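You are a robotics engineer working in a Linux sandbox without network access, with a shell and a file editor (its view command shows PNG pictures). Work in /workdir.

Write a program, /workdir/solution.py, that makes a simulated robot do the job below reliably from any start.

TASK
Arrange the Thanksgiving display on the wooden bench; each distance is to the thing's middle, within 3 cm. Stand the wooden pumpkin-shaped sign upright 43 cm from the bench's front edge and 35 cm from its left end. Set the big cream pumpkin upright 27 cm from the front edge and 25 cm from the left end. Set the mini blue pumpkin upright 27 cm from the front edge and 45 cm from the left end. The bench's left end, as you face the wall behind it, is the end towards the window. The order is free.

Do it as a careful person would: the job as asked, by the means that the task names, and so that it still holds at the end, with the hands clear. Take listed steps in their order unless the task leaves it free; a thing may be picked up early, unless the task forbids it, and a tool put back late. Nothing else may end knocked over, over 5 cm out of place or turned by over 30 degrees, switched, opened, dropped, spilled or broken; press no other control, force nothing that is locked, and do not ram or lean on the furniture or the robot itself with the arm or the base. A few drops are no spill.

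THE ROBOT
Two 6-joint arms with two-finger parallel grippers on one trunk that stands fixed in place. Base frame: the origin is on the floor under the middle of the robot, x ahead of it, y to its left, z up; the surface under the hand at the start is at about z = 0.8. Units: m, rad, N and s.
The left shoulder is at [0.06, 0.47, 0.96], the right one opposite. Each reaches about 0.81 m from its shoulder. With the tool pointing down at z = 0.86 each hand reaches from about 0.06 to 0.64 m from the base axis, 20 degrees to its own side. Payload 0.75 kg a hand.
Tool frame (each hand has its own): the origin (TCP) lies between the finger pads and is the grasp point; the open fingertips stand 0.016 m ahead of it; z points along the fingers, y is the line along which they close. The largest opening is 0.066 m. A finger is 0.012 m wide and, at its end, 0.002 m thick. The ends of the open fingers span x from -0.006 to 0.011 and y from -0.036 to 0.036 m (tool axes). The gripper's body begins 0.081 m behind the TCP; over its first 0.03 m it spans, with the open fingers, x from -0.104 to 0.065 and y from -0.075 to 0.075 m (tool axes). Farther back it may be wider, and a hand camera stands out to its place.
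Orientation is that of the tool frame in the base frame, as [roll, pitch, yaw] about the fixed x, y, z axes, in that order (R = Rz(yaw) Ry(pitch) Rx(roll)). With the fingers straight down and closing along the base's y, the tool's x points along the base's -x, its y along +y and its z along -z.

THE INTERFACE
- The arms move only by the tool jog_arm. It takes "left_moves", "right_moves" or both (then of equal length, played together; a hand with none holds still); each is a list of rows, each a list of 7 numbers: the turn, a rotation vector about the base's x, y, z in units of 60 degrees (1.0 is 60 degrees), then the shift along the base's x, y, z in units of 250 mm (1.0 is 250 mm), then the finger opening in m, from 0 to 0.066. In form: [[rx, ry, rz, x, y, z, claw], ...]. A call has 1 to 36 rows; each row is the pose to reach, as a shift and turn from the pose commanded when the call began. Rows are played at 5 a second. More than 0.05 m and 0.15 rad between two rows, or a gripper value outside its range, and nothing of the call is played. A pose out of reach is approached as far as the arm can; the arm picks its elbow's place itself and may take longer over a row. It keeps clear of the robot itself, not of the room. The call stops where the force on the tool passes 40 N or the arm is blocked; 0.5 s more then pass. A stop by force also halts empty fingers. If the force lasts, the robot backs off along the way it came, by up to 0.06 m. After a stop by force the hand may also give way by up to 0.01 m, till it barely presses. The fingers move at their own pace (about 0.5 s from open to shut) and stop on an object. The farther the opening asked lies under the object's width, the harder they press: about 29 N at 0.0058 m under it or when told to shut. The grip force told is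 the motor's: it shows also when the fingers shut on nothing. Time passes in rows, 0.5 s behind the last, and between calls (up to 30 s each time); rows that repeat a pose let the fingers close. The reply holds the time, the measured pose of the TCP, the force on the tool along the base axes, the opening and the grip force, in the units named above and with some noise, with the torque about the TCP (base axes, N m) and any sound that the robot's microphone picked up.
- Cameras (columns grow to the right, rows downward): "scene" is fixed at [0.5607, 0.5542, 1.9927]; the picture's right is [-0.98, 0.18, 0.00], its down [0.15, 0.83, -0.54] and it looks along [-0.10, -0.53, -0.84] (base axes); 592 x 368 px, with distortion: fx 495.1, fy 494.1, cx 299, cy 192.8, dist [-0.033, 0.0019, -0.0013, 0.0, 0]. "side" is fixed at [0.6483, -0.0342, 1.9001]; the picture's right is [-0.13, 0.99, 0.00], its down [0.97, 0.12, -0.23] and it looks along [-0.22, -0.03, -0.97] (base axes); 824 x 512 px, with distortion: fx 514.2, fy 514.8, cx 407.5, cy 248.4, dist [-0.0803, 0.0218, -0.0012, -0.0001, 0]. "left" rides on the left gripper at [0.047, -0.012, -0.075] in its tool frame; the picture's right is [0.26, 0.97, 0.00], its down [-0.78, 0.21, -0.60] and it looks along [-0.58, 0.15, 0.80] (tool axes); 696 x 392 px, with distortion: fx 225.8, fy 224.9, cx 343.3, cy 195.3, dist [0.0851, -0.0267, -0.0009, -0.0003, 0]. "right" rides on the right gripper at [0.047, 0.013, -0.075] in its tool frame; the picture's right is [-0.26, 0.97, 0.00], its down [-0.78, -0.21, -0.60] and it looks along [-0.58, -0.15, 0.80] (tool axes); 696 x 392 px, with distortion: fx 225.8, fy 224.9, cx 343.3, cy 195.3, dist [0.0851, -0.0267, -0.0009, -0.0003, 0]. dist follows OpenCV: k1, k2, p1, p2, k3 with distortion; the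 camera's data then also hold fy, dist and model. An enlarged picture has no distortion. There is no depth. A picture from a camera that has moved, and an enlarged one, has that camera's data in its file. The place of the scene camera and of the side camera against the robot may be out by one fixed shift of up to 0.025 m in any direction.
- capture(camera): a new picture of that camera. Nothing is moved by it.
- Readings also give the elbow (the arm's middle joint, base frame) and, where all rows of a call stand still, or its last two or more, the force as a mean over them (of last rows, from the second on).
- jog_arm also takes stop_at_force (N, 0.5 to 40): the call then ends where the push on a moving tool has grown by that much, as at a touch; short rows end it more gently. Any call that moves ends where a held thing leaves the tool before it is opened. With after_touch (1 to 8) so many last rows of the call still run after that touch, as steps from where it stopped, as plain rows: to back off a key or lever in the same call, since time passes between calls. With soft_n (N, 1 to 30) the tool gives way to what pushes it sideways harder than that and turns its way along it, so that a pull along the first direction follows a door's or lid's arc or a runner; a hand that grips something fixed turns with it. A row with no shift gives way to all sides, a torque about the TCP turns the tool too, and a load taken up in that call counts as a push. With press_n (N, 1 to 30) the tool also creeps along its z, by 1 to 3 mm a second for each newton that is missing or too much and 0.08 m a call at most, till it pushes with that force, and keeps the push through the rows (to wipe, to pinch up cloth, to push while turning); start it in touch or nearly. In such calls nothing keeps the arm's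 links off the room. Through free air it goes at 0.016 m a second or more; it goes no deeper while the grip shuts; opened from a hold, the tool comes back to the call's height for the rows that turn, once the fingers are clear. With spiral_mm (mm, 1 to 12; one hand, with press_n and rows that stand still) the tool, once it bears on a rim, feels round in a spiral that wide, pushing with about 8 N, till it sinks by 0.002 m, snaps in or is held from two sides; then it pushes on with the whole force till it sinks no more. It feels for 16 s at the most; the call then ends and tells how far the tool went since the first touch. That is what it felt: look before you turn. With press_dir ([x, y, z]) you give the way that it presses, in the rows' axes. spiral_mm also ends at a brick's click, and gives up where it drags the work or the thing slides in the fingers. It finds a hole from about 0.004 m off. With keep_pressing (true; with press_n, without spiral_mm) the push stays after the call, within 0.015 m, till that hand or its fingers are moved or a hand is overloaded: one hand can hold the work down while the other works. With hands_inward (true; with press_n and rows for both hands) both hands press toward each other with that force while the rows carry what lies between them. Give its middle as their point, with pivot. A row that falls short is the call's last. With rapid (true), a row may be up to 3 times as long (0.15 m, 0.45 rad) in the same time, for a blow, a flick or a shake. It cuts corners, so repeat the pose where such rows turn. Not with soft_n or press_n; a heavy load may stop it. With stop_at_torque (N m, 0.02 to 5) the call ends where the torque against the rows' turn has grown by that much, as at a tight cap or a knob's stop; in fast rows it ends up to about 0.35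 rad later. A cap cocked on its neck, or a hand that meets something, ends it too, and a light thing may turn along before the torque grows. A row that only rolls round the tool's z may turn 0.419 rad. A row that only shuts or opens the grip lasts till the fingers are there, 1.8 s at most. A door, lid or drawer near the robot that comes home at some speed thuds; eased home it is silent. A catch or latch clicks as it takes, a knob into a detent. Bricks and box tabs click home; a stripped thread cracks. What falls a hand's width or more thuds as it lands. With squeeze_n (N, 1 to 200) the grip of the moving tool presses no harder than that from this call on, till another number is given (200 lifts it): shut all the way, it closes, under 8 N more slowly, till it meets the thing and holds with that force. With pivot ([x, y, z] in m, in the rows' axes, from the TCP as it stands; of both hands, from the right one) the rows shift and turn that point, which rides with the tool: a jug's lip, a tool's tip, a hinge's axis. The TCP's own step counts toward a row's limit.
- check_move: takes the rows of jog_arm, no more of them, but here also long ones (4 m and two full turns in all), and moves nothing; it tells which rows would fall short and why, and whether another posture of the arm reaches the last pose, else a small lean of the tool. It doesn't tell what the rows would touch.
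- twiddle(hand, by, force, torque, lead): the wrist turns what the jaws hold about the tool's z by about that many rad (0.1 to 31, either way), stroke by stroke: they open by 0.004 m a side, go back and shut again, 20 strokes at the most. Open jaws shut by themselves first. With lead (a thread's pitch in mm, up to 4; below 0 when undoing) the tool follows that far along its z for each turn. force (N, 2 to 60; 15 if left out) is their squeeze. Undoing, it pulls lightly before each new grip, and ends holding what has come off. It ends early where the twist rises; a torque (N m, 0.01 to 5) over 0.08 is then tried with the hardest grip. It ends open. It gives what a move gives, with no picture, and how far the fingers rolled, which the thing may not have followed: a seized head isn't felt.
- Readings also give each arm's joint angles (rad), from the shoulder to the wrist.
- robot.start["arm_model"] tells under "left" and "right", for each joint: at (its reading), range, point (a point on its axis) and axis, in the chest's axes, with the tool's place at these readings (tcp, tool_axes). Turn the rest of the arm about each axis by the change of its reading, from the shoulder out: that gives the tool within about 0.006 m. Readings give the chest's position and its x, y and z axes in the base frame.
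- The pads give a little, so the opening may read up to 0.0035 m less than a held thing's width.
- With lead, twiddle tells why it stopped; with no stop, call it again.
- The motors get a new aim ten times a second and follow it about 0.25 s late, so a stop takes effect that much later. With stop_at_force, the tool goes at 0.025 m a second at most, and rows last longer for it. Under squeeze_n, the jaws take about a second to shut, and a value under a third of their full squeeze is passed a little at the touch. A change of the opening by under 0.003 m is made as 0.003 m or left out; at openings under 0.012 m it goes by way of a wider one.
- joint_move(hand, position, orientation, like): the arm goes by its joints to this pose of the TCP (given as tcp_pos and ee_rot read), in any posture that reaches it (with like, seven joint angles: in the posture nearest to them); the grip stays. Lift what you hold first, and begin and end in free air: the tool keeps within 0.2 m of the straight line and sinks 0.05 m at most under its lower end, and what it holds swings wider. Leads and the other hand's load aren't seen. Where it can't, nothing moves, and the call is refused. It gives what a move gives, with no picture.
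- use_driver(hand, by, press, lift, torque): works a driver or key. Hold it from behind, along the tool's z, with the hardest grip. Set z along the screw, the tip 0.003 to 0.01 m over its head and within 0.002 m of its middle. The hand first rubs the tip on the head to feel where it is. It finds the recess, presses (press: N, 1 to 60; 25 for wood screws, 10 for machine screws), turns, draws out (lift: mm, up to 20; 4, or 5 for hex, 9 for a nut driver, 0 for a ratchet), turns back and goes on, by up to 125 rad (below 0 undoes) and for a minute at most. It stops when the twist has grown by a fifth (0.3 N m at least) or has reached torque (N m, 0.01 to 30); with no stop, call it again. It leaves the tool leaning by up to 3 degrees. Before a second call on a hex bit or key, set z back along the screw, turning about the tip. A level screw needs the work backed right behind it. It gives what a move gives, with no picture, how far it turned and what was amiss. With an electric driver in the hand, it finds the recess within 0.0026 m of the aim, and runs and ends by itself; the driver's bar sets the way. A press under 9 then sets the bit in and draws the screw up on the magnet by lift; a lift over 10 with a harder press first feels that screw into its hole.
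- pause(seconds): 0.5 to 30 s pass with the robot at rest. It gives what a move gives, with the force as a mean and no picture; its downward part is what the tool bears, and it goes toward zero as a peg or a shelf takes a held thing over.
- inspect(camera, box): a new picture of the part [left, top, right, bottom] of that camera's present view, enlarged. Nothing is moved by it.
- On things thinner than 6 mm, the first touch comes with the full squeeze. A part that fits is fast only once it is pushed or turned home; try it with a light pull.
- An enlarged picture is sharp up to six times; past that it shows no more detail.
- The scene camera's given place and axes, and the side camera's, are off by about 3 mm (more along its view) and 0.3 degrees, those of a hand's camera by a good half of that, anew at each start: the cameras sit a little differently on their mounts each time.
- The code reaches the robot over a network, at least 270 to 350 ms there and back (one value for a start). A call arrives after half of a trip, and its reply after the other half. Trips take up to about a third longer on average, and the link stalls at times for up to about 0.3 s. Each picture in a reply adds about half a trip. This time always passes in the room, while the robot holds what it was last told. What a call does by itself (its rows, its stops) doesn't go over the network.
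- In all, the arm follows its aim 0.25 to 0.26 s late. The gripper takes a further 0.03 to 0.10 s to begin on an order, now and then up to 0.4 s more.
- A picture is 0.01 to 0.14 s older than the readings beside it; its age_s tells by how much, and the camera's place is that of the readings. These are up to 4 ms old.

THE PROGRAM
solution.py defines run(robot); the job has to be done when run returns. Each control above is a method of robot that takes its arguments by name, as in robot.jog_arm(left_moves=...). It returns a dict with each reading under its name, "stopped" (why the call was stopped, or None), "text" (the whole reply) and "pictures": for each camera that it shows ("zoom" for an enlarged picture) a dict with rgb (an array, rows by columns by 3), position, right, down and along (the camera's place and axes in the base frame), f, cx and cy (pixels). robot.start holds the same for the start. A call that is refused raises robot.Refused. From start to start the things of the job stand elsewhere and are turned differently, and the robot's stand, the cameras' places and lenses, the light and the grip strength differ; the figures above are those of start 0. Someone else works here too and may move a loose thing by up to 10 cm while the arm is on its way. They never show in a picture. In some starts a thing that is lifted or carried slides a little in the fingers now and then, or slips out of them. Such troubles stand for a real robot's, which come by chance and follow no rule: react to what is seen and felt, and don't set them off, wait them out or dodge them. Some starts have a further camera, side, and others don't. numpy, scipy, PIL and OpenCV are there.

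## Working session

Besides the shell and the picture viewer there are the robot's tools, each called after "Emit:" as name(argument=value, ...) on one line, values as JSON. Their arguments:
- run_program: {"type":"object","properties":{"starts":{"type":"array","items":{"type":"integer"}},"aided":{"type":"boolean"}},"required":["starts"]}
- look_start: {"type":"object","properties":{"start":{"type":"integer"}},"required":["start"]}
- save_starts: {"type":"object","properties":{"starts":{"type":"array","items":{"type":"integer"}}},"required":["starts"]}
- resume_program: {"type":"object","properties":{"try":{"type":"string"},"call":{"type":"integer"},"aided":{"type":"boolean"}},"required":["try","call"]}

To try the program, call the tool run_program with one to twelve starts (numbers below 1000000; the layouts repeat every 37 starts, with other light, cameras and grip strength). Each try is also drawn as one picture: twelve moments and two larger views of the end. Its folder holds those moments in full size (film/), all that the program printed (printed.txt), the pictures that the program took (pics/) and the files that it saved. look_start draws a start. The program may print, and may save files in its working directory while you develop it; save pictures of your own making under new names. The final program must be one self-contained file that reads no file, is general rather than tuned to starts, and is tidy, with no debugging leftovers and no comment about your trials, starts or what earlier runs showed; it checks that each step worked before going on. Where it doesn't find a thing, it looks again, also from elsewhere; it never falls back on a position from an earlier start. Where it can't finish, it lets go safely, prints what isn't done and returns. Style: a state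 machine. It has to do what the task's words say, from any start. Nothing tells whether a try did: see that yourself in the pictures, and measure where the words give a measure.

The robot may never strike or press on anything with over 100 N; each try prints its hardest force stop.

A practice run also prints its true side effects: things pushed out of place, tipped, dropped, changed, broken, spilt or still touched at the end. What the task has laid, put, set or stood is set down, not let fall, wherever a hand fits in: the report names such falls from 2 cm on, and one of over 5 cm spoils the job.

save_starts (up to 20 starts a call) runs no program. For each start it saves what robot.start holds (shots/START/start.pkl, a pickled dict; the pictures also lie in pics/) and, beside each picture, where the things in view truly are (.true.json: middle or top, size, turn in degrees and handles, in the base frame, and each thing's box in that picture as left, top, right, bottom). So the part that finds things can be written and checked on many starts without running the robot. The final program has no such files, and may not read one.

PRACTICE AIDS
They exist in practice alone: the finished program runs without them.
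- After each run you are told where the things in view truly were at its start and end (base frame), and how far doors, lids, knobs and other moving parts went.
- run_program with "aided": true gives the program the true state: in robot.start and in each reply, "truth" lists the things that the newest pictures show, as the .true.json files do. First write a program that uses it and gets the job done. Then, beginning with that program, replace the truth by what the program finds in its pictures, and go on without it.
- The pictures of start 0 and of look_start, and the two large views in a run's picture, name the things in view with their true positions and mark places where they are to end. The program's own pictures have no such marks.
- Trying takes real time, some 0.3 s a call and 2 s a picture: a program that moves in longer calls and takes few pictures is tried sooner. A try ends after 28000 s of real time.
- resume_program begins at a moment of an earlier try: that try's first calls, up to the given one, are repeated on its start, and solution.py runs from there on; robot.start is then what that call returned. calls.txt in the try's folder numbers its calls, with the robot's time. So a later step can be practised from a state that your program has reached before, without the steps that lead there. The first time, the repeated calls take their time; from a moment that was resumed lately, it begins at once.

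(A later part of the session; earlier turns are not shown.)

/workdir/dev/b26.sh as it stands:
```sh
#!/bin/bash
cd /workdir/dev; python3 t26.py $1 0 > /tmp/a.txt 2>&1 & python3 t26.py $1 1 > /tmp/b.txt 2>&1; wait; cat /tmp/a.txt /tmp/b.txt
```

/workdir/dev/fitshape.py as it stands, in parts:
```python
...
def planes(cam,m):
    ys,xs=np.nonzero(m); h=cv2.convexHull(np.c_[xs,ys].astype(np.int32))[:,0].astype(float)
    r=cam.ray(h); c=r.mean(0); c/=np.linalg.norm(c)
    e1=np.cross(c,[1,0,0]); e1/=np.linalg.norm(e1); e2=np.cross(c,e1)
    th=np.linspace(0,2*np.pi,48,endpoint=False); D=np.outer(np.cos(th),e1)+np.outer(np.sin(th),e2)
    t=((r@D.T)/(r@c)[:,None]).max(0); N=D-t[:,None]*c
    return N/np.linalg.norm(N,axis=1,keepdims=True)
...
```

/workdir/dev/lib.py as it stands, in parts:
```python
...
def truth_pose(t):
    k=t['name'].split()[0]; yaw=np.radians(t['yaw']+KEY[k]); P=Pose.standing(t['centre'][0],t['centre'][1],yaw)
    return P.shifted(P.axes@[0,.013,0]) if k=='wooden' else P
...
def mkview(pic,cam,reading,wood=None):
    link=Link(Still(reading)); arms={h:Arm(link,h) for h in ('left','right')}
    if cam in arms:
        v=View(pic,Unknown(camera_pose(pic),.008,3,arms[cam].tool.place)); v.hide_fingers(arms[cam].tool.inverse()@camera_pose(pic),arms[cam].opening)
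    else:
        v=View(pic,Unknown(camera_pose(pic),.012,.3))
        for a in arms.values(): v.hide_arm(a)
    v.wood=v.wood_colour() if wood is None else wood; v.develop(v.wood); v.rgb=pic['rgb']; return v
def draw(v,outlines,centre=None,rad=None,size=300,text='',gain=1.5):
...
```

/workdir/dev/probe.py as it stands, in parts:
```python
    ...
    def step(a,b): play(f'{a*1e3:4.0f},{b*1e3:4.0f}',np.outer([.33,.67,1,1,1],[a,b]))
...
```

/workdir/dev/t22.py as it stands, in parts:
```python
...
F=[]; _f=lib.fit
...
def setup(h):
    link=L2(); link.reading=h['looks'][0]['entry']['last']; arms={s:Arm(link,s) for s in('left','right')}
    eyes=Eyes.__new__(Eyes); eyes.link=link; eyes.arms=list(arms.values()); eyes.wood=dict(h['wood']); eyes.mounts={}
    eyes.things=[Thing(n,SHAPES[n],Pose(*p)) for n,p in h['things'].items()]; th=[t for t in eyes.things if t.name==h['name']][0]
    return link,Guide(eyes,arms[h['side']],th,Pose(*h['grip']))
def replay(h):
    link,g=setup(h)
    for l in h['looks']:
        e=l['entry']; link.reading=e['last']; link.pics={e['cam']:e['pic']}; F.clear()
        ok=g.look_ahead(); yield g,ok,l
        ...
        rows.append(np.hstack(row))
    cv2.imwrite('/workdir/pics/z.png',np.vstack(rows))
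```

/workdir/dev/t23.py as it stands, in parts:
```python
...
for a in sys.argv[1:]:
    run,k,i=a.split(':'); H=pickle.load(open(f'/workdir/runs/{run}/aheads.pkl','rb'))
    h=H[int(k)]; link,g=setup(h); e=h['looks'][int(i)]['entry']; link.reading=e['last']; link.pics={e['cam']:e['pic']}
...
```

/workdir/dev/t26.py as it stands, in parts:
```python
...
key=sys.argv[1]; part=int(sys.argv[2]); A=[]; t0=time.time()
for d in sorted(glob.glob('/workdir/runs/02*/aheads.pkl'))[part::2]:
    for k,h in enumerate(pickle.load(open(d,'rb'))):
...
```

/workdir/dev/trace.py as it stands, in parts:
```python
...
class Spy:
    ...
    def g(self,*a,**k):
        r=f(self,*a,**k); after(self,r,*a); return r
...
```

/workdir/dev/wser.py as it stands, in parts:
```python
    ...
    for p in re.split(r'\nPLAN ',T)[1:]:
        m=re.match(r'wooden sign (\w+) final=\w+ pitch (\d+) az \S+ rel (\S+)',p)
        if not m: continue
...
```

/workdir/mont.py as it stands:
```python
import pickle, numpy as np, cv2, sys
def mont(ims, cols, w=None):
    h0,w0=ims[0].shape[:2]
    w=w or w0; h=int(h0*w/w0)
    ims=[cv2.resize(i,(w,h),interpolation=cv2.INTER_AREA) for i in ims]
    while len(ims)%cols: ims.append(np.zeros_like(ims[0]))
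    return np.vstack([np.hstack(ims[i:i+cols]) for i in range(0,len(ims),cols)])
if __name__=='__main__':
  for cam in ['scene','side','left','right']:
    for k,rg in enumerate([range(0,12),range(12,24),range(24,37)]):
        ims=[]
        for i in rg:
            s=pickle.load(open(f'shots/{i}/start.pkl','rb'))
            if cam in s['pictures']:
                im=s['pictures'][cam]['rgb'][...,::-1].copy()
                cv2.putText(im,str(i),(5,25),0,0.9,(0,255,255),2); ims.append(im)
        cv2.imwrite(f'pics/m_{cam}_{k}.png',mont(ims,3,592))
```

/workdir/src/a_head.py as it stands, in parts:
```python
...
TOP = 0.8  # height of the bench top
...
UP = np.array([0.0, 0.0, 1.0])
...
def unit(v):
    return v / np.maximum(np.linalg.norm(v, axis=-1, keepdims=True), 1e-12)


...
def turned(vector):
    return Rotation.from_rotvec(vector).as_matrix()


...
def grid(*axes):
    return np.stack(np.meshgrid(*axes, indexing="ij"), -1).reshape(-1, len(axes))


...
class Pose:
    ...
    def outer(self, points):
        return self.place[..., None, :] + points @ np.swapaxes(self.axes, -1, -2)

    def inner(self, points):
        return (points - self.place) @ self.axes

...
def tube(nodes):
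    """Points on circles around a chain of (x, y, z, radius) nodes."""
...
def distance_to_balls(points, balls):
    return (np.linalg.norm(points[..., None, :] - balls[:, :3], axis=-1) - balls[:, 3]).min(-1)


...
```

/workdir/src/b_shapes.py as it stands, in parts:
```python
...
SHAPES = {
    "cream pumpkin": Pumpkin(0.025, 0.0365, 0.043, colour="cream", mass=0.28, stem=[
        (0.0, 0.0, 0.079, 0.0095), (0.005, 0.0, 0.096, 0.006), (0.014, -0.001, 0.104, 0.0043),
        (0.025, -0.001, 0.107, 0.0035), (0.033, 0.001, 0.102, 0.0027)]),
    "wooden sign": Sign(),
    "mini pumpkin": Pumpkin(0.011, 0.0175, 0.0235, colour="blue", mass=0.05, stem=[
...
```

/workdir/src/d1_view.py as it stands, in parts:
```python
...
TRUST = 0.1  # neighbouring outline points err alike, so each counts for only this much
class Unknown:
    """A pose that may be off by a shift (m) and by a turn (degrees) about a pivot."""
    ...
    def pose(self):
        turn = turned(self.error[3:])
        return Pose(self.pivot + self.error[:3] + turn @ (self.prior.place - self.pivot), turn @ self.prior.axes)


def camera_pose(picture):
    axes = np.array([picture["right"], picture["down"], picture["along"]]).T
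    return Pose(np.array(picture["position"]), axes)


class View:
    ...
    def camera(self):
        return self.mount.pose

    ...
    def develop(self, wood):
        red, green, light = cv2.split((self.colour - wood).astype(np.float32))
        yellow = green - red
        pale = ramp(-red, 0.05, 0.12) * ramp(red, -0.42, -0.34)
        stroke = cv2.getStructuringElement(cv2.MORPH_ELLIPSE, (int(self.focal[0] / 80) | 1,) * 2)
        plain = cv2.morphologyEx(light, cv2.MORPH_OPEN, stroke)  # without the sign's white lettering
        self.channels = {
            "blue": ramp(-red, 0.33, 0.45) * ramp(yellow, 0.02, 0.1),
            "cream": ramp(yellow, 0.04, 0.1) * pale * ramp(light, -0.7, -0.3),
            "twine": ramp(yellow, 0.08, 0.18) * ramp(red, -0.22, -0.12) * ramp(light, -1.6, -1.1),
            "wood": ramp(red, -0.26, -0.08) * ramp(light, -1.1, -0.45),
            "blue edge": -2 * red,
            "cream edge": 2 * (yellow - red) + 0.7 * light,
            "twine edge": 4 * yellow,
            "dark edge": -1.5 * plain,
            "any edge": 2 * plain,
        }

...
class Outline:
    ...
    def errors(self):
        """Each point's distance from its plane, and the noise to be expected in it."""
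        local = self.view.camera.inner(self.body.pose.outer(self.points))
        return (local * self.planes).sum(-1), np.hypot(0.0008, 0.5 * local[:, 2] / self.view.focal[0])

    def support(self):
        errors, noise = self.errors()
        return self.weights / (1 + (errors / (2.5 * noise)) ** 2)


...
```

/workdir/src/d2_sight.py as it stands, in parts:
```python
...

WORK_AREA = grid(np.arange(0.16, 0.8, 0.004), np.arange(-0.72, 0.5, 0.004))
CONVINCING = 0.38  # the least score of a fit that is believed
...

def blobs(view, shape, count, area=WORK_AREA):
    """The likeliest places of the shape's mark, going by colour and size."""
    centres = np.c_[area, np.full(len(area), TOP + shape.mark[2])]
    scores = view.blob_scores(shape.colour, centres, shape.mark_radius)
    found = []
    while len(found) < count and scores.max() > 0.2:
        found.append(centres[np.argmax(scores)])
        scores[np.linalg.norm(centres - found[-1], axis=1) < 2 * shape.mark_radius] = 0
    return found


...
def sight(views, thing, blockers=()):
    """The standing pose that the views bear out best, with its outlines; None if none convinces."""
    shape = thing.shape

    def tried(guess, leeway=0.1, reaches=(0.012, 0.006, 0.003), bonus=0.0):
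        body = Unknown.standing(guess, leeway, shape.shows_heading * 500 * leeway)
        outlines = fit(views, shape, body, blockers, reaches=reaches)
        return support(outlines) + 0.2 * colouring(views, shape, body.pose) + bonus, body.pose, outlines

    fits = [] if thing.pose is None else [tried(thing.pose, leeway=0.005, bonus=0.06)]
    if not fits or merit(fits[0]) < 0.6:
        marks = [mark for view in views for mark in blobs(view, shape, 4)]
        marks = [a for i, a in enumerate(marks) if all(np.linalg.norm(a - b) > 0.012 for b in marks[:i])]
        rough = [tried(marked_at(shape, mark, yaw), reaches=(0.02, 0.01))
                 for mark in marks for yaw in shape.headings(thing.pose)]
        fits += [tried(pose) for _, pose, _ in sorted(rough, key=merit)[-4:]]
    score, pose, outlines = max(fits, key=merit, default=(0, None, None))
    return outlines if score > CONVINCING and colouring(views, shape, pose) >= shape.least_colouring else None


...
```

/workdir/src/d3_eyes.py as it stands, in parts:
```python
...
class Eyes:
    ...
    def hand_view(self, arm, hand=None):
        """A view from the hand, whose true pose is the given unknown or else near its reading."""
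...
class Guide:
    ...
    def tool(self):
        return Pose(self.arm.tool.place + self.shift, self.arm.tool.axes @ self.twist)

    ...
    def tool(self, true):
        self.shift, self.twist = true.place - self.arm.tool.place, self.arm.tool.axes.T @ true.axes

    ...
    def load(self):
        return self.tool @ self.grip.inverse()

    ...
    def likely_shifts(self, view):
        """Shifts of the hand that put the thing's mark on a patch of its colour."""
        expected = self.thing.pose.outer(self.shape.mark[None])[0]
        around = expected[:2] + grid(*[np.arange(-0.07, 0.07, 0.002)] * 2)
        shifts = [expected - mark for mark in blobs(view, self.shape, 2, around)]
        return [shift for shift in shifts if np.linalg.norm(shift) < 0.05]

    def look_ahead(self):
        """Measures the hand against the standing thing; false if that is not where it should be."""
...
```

```bash
cd /workdir && cp keep/src_028/d1_view.py src/d1_view.py && python3 - <<'EOF'
def sub(path, old, new):
    s=open(path).read()
    assert s.count(old)==1,(path,old,s.count(old))
    open(path,'w').write(s.replace(old,new))
sub('src/d2_sight.py','''def blobs(view, shape, count, area=WORK_AREA):
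    """The likeliest places of the shape's mark, going by colour and size."""
    centres = np.c_[area, np.full(len(area), TOP + shape.mark[2])]
''','''def blobs(view, shape, centres, count):
    """The likeliest of these places for the shape's mark, going by colour and size."""
''')
sub('src/d2_sight.py','blobs(view, shape, 4)]','blobs(view, shape, WORK_AREA + shape.mark * UP, 4)]')
sub('src/d2_sight.py','np.arange(-0.72, 0.5, 0.004))','np.arange(-0.72, 0.5, 0.004), [TOP])')
sub('src/d3_eyes.py','''        """Shifts of the hand that put the thing's mark on a patch of its colour."""
        expected = self.thing.pose.outer(self.shape.mark[None])[0]
        around = expected[:2] + grid(*[np.arange(-0.07, 0.07, 0.002)] * 2)
        shifts = [expected - mark for mark in blobs(view, self.shape, 2, around)]
        return [shift for shift in shifts if np.linalg.norm(shift) < 0.05]
''','''        """Shifts of the hand, across its camera's view, that put the thing's mark on a patch of its colour."""
        expected = self.thing.pose.outer(self.shape.mark[None])[0]
        around = expected + grid(*[np.arange(-0.06, 0.06, 0.002)] * 2) @ view.camera.axes[:, :2].T
        shifts = [expected - mark for mark in blobs(view, self.shape, around, 2)]
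        return [shift for shift in shifts if np.linalg.norm(shift) < 0.05]
''')
EOF
dev/b26.sh wooden; dev/b26.sh cream; dev/b26.sh mini
```

```text
028_start3123 1 r [7. 5. 4. 5.] [45. 45. 45. 46.] [-0.9 -0.4  1.9]
wooden 32 spread mean [4.3 3.3 2.5 1.9] n>5 1 sup 50.0 [35. 39. 39. 39.] vs old [-0.1 -0.   0.2] [0.5 0.3 0.6] 1.1s
022_start3004 2 r [12. 10.  6.  7.] [44. 46. 42. 45.] [0.3 0.6 0.1]
028_start3120 3 l [13. 14. 14.  9.] [64. 61. 68. 52.] [-4.3  0.9  4.9]
028_start3120 4 l [4. 2. 2. 2.] [41. 40. 41. 40.] [10.4  3.  19.2]
028_start3120 5 l [6. 6. 5. 7.] [52. 51. 49. 54.] [-2.4 -0.1  2.4]
wooden 37 spread mean [4.3 3.4 2.7 2.1] n>5 3 sup 53.0 [40. 42. 44. 45.] vs old [-0.2  0.1  0.9] [2.  0.6 3.2] 1.2s
024_start3101 0 l [5. 7. 7. 8.] [56. 57. 53. 57.] [ 0.9 -0.2 -0.7]
028_start3113 0 r [ 5.  6.  7. 11.] [51. 51. 50. 53.] [-1.  -0.1  0.6]
028_start3115 0 r [ 6.  8.  8. 10.] [55. 56. 54. 57.] [ 0.   0.  -0.1]
028_start3117 0 l [6. 7. 7. 8.] [41. 42. 40. 46.] [ 2.5 -0.1 -1.1]
028_start3121 0 l [7. 5. 6. 6.] [54. 54. 51. 51.] [ 1.5 -0.6 -0.8]
cream 27 spread mean [3.  3.2 3.3 3.7] n>5 5 sup 51.0 [40. 40. 41. 42.] vs old [ 0.2 -0.  -0.1] [0.8 0.2 0.4] 0.9s
022_start3016 1 l [4. 5. 5. 5.] [53. 52. 54. 52.] [ 0.3 -0.1 -0.1]
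023_start3007 0 l [4. 6. 7. 7.] [45. 44. 46. 45.] [ 0.4 -0.1 -0.2]
024_start3106 0 l [5. 6. 7. 7.] [57. 57. 57. 53.] [-0.1 -0.   0. ]
024_start3108 0 l [3. 4. 5. 7.] [42. 46. 40. 40.] [-0.  -0.3 -0. ]
cream 23 spread mean [2.6 2.5 2.6 2.8] n>5 4 sup 50.0 [40. 41. 42. 42.] vs old [ 0.1 -0.1 -0. ] [0.7 0.1 0.3] 0.9s
mini 18 spread mean [0.6 0.4 0.4 0.4] n>5 0 sup 64.0 [51. 53. 58. 58.] vs old [0. 0. 0.] [0.1 0.1 0. ] 0.7s
mini 18 spread mean [0.6 0.4 0.3 0.4] n>5 0 sup 66.0 [47. 58. 60. 60.] vs old [ 0.  0. -0.] [0.1 0.  0. ] 0.7s
```

```bash
cd /workdir/dev && cat > t27.py <<'EOF'
from t22 import *
# draws the last look of four perturbed starts: t27.py RUN:k:look ...
rows=[]
for a in sys.argv[1:]:
    run,k,last=a.split(':'); k=int(k); h=pickle.load(open(f'/workdir/runs/{run}/aheads.pkl','rb'))[k]; row=[]; m=h['grip'][0][None]
    for rep in range(4):
        rng=np.random.default_rng(int(run.split('start')[1][:4])*200+k*10+rep); link,g=setup(h)
        g.shift=rng.normal(size=3)*.006*(rep>0); g.twist=turned(rng.normal(size=3)*.026*(rep>0))
        for l in h['looks'][:int(last)+1]:
            e=l['entry']; link.reading=e['last']; link.pics={e['cam']:e['pic']}; F.clear(); ok=g.look_ahead()
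        vs,o,err,s=min(F,key=lambda f:np.linalg.norm(f[0][0].mount.pivot+f[2][:3]-g.tool.place)); vs[0].mount.error[:]=err
        im=draw(vs[0],o,size=696,gain=1.6)[:300,150:550].copy()
        cv2.putText(im,f"{s:.2f} {g.tool.inner(g.thing.pose.outer(m))[0]*1e3} {np.degrees(Rotation.from_matrix(g.twist).as_rotvec())}",(3,290),0,.45,(0,0,255),1,cv2.LINE_AA); row.append(im)
    rows.append(np.hstack(row))
cv2.imwrite('/workdir/pics/z.png',np.vstack(rows))
EOF
python3 t27.py 028_start3120:3:3 028_start3120:3:1 022_start3004:2:0 022_start3004:2:3
```

```text
(no output)
```

View /workdir/pics/z.png

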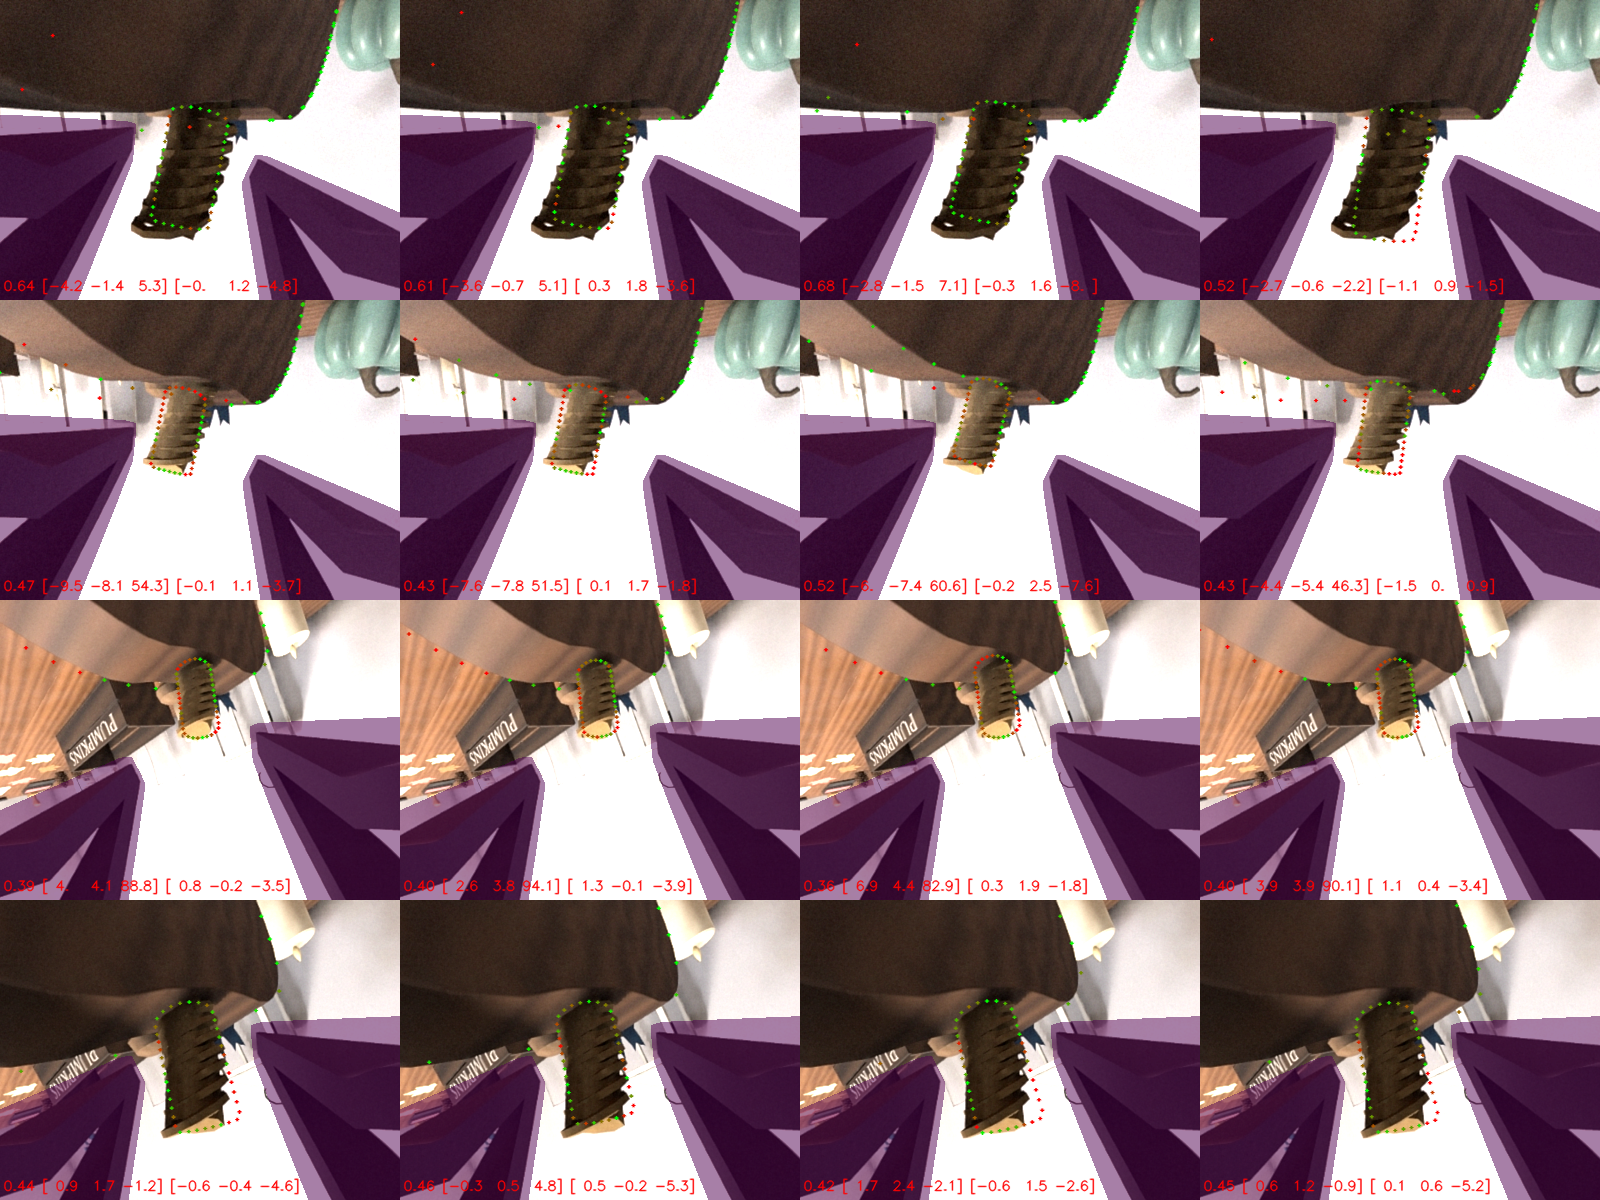

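```bash
cd /workdir/dev && cat > mkzoom.py <<'EOF'
from lib import *
out=[]
for run in sorted(glob.glob('/workdir/runs/02[2348]*/log.pkl')):
    L=pickle.load(open(run,'rb')); W={}; c=0
    for e in L:
        if e['cam'] not in W and not e['zoom']: W[e['cam']]=mkview(e['pic'],e['cam'],e['last']).wood
        if not e['zoom'] or 'wooden' not in e['truth'] or e['truth']['wooden']['tilt']>2: continue
        p=e['pic']; t=e['truth']['wooden']; v=camera_pose(p).inner(np.array(t['centre'])); px=v[:2]/v[2]*p['f']+[p['cx'],p['cy']]
        if np.linalg.norm(px-np.array(p['rgb'].shape[1::-1])/2)/(p['f']/v[2])>.035 or p['rgb'].shape[1]/(p['f']/v[2])<.25: continue
        c+=1
        if c<5: out.append({**e,'wood':W[e['cam']],'pic':{**p,'rgb':cv2.imencode('.png',p['rgb'])[1]},'run':run.split('/')[-2]})
    del L
pickle.dump(out,open('zooms.pkl','wb')); print(len(out),[cv2.imdecode(e['pic']['rgb'],1).shape for e in out[:3]])
EOF
python3 mkzoom.py
cat > calib.py <<'EOF'
from t22 import *
import lib
S=SHAPES['wooden sign']
if len(sys.argv)>2 and sys.argv[2]=='3' and len(S.stem)==2:
    S.stem=np.array([S.stem[0],S.stem.mean(0),S.stem[1]])
def rebuild():
    rim=np.vstack([S.rim,S.rim*[-1,1]]); S.faces=[np.insert(rim,1,s*S.half_thickness,axis=1) for s in(-1,1)]; S.twine=tube(S.stem)
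rebuild()
def keep(v):
    v.channels={k:c.astype(np.float32) for k,c in v.channels.items() if k in('twine edge','dark edge','any edge')}; v.colour=None; v.rgb=None
    v.channels['any edge']=v.channels['dark edge']; return v
D=[]
for d in sorted(glob.glob('/workdir/runs/02*/aheads.pkl')):
    for k,h in enumerate(pickle.load(open(d,'rb'))):
        if h['name']!='wooden sign' or len(h['looks'])<4: continue
        for i,(g,ok,l) in enumerate(replay(h)):
            if i not in(0,2,3) or not ok: continue
            hand=Unknown(g.arm.tool,.015,3.5); hand.error[:]=np.r_[g.shift,Rotation.from_matrix(g.tool.axes@g.arm.tool.axes.T).as_rotvec()]
            v=keep(g.eyes.hand_view(g.arm,hand)); D.append(dict(v=v,u=hand,body=Unknown(g.thing.pose,0,0),i=i,id=(d,k),tool=g.arm.tool,grip=h['grip']))
for e in pickle.load(open('zooms.pkl','rb')):
    v=keep(mkview({**e['pic'],'rgb':cv2.imdecode(e['pic']['rgb'],1)},e['cam'],e['last'],e['wood']))
    b=Unknown(truth_pose(e['truth']['wooden']),0,0); v.mount.sigma[:3]=.008
    _f([v],S,b,mounts=[v.mount],reaches=(.02,.012,.006)); D.append(dict(v=v,u=v.mount,body=b,i=-1))
print(len(D),'views')
def basis(P,is_stem):
    n=len(S.stem); m=len(S.rim); B=np.zeros((len(P),3,4*n+m+1))
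    if is_stem:
        a,b=S.stem[0,:3],S.stem[-1,:3]; t=unit(b-a); s=((P-a)@t/np.linalg.norm(b-a)).clip(0,1); c=np.stack([np.interp(s,np.linspace(0,1,n),x) for x in S.stem.T[:3]],-1)
        rad=P-c; rad=unit(rad-(rad@t)[:,None]*t)
        for j in range(n):
            w=np.clip(1-np.abs(s*(n-1)-j),0,1); B[:,:,4*j:4*j+3]=w[:,None,None]*np.eye(3); B[:,:,4*j+3]=w[:,None]*rad
    else:
        ang=np.arctan2(np.abs(P[:,0]),P[:,2]-.1); ra=np.arctan2(S.rim[:,0],S.rim[:,1]-.1); N=normals()
        for j in range(m):
            w=np.interp(ang,ra,np.eye(m)[j]); B[:,0,4*n+j]=w*N[j,0]*np.sign(P[:,0]); B[:,2,4*n+j]=w*N[j,1]
        B[:,1,-1]=P[:,1]/S.half_thickness
    return B
def normals():
    r=np.vstack([S.rim[:1]*[-1,1],S.rim,S.rim[-1:]*[-1,1]]); t=unit(unit(r[2:]-r[1:-1])+unit(r[1:-1]-r[:-2])); return np.c_[-t[:,1],t[:,0]]
total=np.zeros(4*len(S.stem)+len(S.rim)+1)
for it in range(int(sys.argv[1])):
    K=len(total); H=np.eye(K)/.004**2; b=-H@total; sup={}
    for d in D:
        ol=_f([d['v']],S,d['body'],mounts=[d['u']],reaches=(.007,.004,.003)); sup.setdefault(d['i'],[]).append(support(ol)); u=d['u']
        M=np.zeros((6+K,6+K)); g=np.zeros(6+K); M[:6,:6]=np.diag(u.sigma**-2.); g[:6]=-M[:6,:6]@u.error
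        for o in ol:
            if not len(o.points): continue
            err,noise=o.errors(); W=o.body.pose.outer(o.points); nrm=o.planes@o.view.camera.axes.T
            st=distance_to_balls(o.points,S.stem).max()<.012
            J=np.c_[-nrm,-np.cross(W-u.pivot-u.error[:3],nrm),np.einsum('ni,nik->nk',nrm@o.body.pose.axes,basis(o.points,st))]
            w=TRUST*o.weights/(noise**2+(err/2.5)**2); M+=J.T@(w[:,None]*J); g-=J.T@(w*err)
        A=np.linalg.solve(M[:6,:6],np.c_[M[:6,6:],g[:6]]); H+=M[6:,6:]-M[6:,:6]@A[:,:-1]; b+=g[6:]-M[6:,:6]@A[:,-1]
    H+=np.eye(K)/.0007**2; step=np.linalg.solve(H,b)*1.5; total+=step; n=len(S.stem)
    S.stem=S.stem+step[:4*n].reshape(n,4); S.rim=S.rim+step[4*n:-1,None]*normals(); S.half_thickness+=step[-1]; rebuild()
    by={}
    for d in D:
        if d['i']>=0: by.setdefault(d['id'],{})[d['i']]=d['u'].error[:3]@d['tool'].axes
    dr=np.array([x[3]-x[0] for x in by.values() if len(x)==3])*1e3
    print(it,{k:round(float(np.mean(v)),3) for k,v in sup.items()},'drift',dr.mean(0),dr.std(0),'stem',(S.stem*1e3).ravel(),f'{S.half_thickness*1e3:.1f}',flush=True)
print((S.rim*1e3).round(1).tolist())
EOF
timeout 570 python3 calib.py 14 3
```

```text
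107 [(373, 592, 3), (373, 592, 3), (373, 592, 3)]Traceback (most recent call last):
  File "/workdir/dev/calib.py", line 23, in <module>
    _f([v],S,b,mounts=[v.mount],reaches=(.02,.012,.006)); D.append(dict(v=v,u=v.mount,body=b,i=-1))
    ^^
NameError: name '_f' is not defined. Did you mean: 'f'?
```

```bash
cd /workdir/dev && sed -i 's/^import lib$/import lib\nfrom t22 import _f/' calib.py && timeout 570 python3 calib.py 14 3
```

```text
314 views
0 {0: 0.437, 2: 0.496, 3: 0.536, -1: 0.505} drift [ 1.  -0.4 -0.6] [3.3 3.  4.7] stem [  1.2  -0.6 199.3  13.   -7.3  -1.4 219.1  11.6 -19.5  -1.2 239.   11.8] 17.1
1 {0: 0.476, 2: 0.523, 3: 0.56, -1: 0.548} drift [ 1.4 -1.  -0.9] [2.8 2.4 3.4] stem [  1.3  -0.9 199.6  13.5  -6.3  -2.5 220.4  10.9 -23.2  -1.9 239.5  11.4] 17.0
2 {0: 0.499, 2: 0.539, 3: 0.578, -1: 0.561} drift [ 1.8 -1.  -1.6] [3.  2.3 3.9] stem [  0.9  -1.1 199.3  13.7  -5.6  -3.3 222.4  10.  -25.2  -2.1 239.5  11.4] 17.0
3 {0: 0.497, 2: 0.533, 3: 0.572, -1: 0.564} drift [ 1.8 -1.1 -1.8] [3.  2.4 4.3] stem [  0.7  -1.  198.7  13.8  -5.2  -4.1 224.8   8.7 -26.1  -2.1 238.9  11.4] 17.0
4 {0: 0.499, 2: 0.529, 3: 0.564, -1: 0.56} drift [ 1.6 -0.9 -2.3] [3.  2.4 4.4] stem [  0.8  -0.9 198.3  13.8  -4.6  -4.7 227.3   7.6 -26.6  -1.4 237.9  11.4] 17.1
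5 {0: 0.496, 2: 0.524, 3: 0.56, -1: 0.554} drift [ 1.4 -1.1 -3.5] [2.9 2.5 4.5] stem [  0.8  -0.4 198.5  14.3  -4.6  -4.4 227.5   8.6 -27.5  -0.9 237.7  12.4] 16.9
6 {0: 0.483, 2: 0.509, 3: 0.537, -1: 0.555} drift [ 1.5 -1.9 -2.2] [2.8 2.5 4.1] stem [  0.8  -0.5 198.7  14.3  -4.9  -4.6 227.8   8.4 -28.   -1.2 237.7  12.4] 16.6
7 {0: 0.482, 2: 0.506, 3: 0.536, -1: 0.553} drift [ 1.4 -1.8 -2.8] [3.  2.5 4.2] stem [  0.9  -0.8 199.   14.2  -5.1  -4.7 228.3   8.2 -28.2  -1.5 238.1  12.3] 16.4
8 {0: 0.487, 2: 0.508, 3: 0.539, -1: 0.553} drift [ 1.4 -1.8 -2.9] [3.  2.6 4.5] stem [  0.9  -1.  199.3  14.2  -5.1  -4.7 228.8   8.1 -28.4  -1.7 238.5  12.2] 16.3
9 {0: 0.485, 2: 0.509, 3: 0.542, -1: 0.553} drift [ 1.4 -1.8 -3. ] [3.  2.5 4.6] stem [  0.9  -1.  199.6  14.2  -4.9  -4.7 229.3   8.1 -28.4  -1.9 238.9  12. ] 16.3
10 {0: 0.484, 2: 0.509, 3: 0.548, -1: 0.553} drift [ 1.4 -1.9 -2.9] [3.  2.8 4.7] stem [  0.8  -1.  199.8  14.2  -4.9  -4.5 229.7   8.3 -28.5  -2.  239.3  12. ] 16.3
11 {0: 0.481, 2: 0.507, 3: 0.544, -1: 0.553} drift [ 1.6 -1.8 -3.1] [3.  2.7 4.7] stem [  0.7  -0.8 200.   14.3  -5.2  -4.2 229.8   8.6 -28.3  -1.8 239.7  12.1] 16.3
12 {0: 0.479, 2: 0.507, 3: 0.541, -1: 0.553} drift [ 1.6 -1.9 -2.4] [3.1 2.7 4.7] stem [  0.7  -0.8 200.   14.3  -5.6  -4.1 230.    9.  -28.6  -1.7 240.   12.1] 16.2
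13 {0: 0.479, 2: 0.51, 3: 0.54, -1: 0.551} drift [ 1.5 -2.  -2.2] [3.2 2.8 4.8] stem [  0.8  -0.9 200.1  14.3  -5.8  -4.3 230.3   9.1 -28.7  -1.6 239.7  11.9] 16.2
[[50.0, 200.5], [70.9, 203.3], [91.5, 194.9], [111.9, 182.2], [128.5, 160.9], [137.8, 135.2], [140.2, 100.0], [138.4, 70.1], [131.9, 45.8], [120.8, 26.6], [109.4, 12.5], [96.2, 0.2], [80.2, -1.6]]
```

```bash
cd /workdir && ls && ls src keep dev && wc -l src/*.py && cat dev/build.sh
```

```text
__pycache__
dev
keep
mont.py
pics
runs
shots
solution.py
src
start0
tab.py
dev:
aheads.py
b25.sh
b26.sh
build.sh
calib.py
camerr.py
col.py
col2.py
dist.py
dist2.py
e1.py
e2.py
e3.py
e4.py
exp_grip.py
fing.py
fitshape.py
fitstem.py
geo.py
holds.py
kin.py
lagfit.py
lib.py
mkset.py
mkzoom.py
mot.py
oracle.py
plantest.py
probe.py
rect.py
replay.py
sag.py
sag2.py
sag3.py
set.pkl
shape.pkl
sheet.py
slides.py
stops.py
sum.py
sysid.py
t1.py
t10.py
t11.py
t12.py
t13.py
t14.py
t15.py
t16.py
t17.py
t18.py
t19.py
t2.py
t20.py
t21.py
t22.py
t23.py
t24.py
t25.py
t26.py
t27.py
t3.py
t4.py
t5.py
t6.py
t7.py
t8.py
t9.py
trace.py
v.sh
wser.py
zooms.pkl

keep:
src_024
src_028
src_v1
trace024.py
v1.py

src:
a_head.py
b_shapes.py
c_arm.py
d1_view.py
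d2_sight.py
d3_eyes.py
e_plan.py
f_job.py
  133 src/a_head.py
  163 src/b_shapes.py
  199 src/c_arm.py
  236 src/d1_view.py
  117 src/d2_sight.py
  227 src/d3_eyes.py
  153 src/e_plan.py
  249 src/f_job.py
 1477 total
#!/bin/bash
# usage: build.sh oracle|trace|final
cd /workdir
case $1 in
 oracle) cat src/a_head.py src/b_shapes.py src/c_arm.py dev/oracle.py src/e_plan.py src/f_job.py dev/trace.py > solution.py;;
 trace) cat src/[a-f]*.py dev/trace.py > solution.py;;
 final) cat src/[a-f]*.py > solution.py;;
esac
python3 -m py_compile solution.py && wc -l solution.py
```

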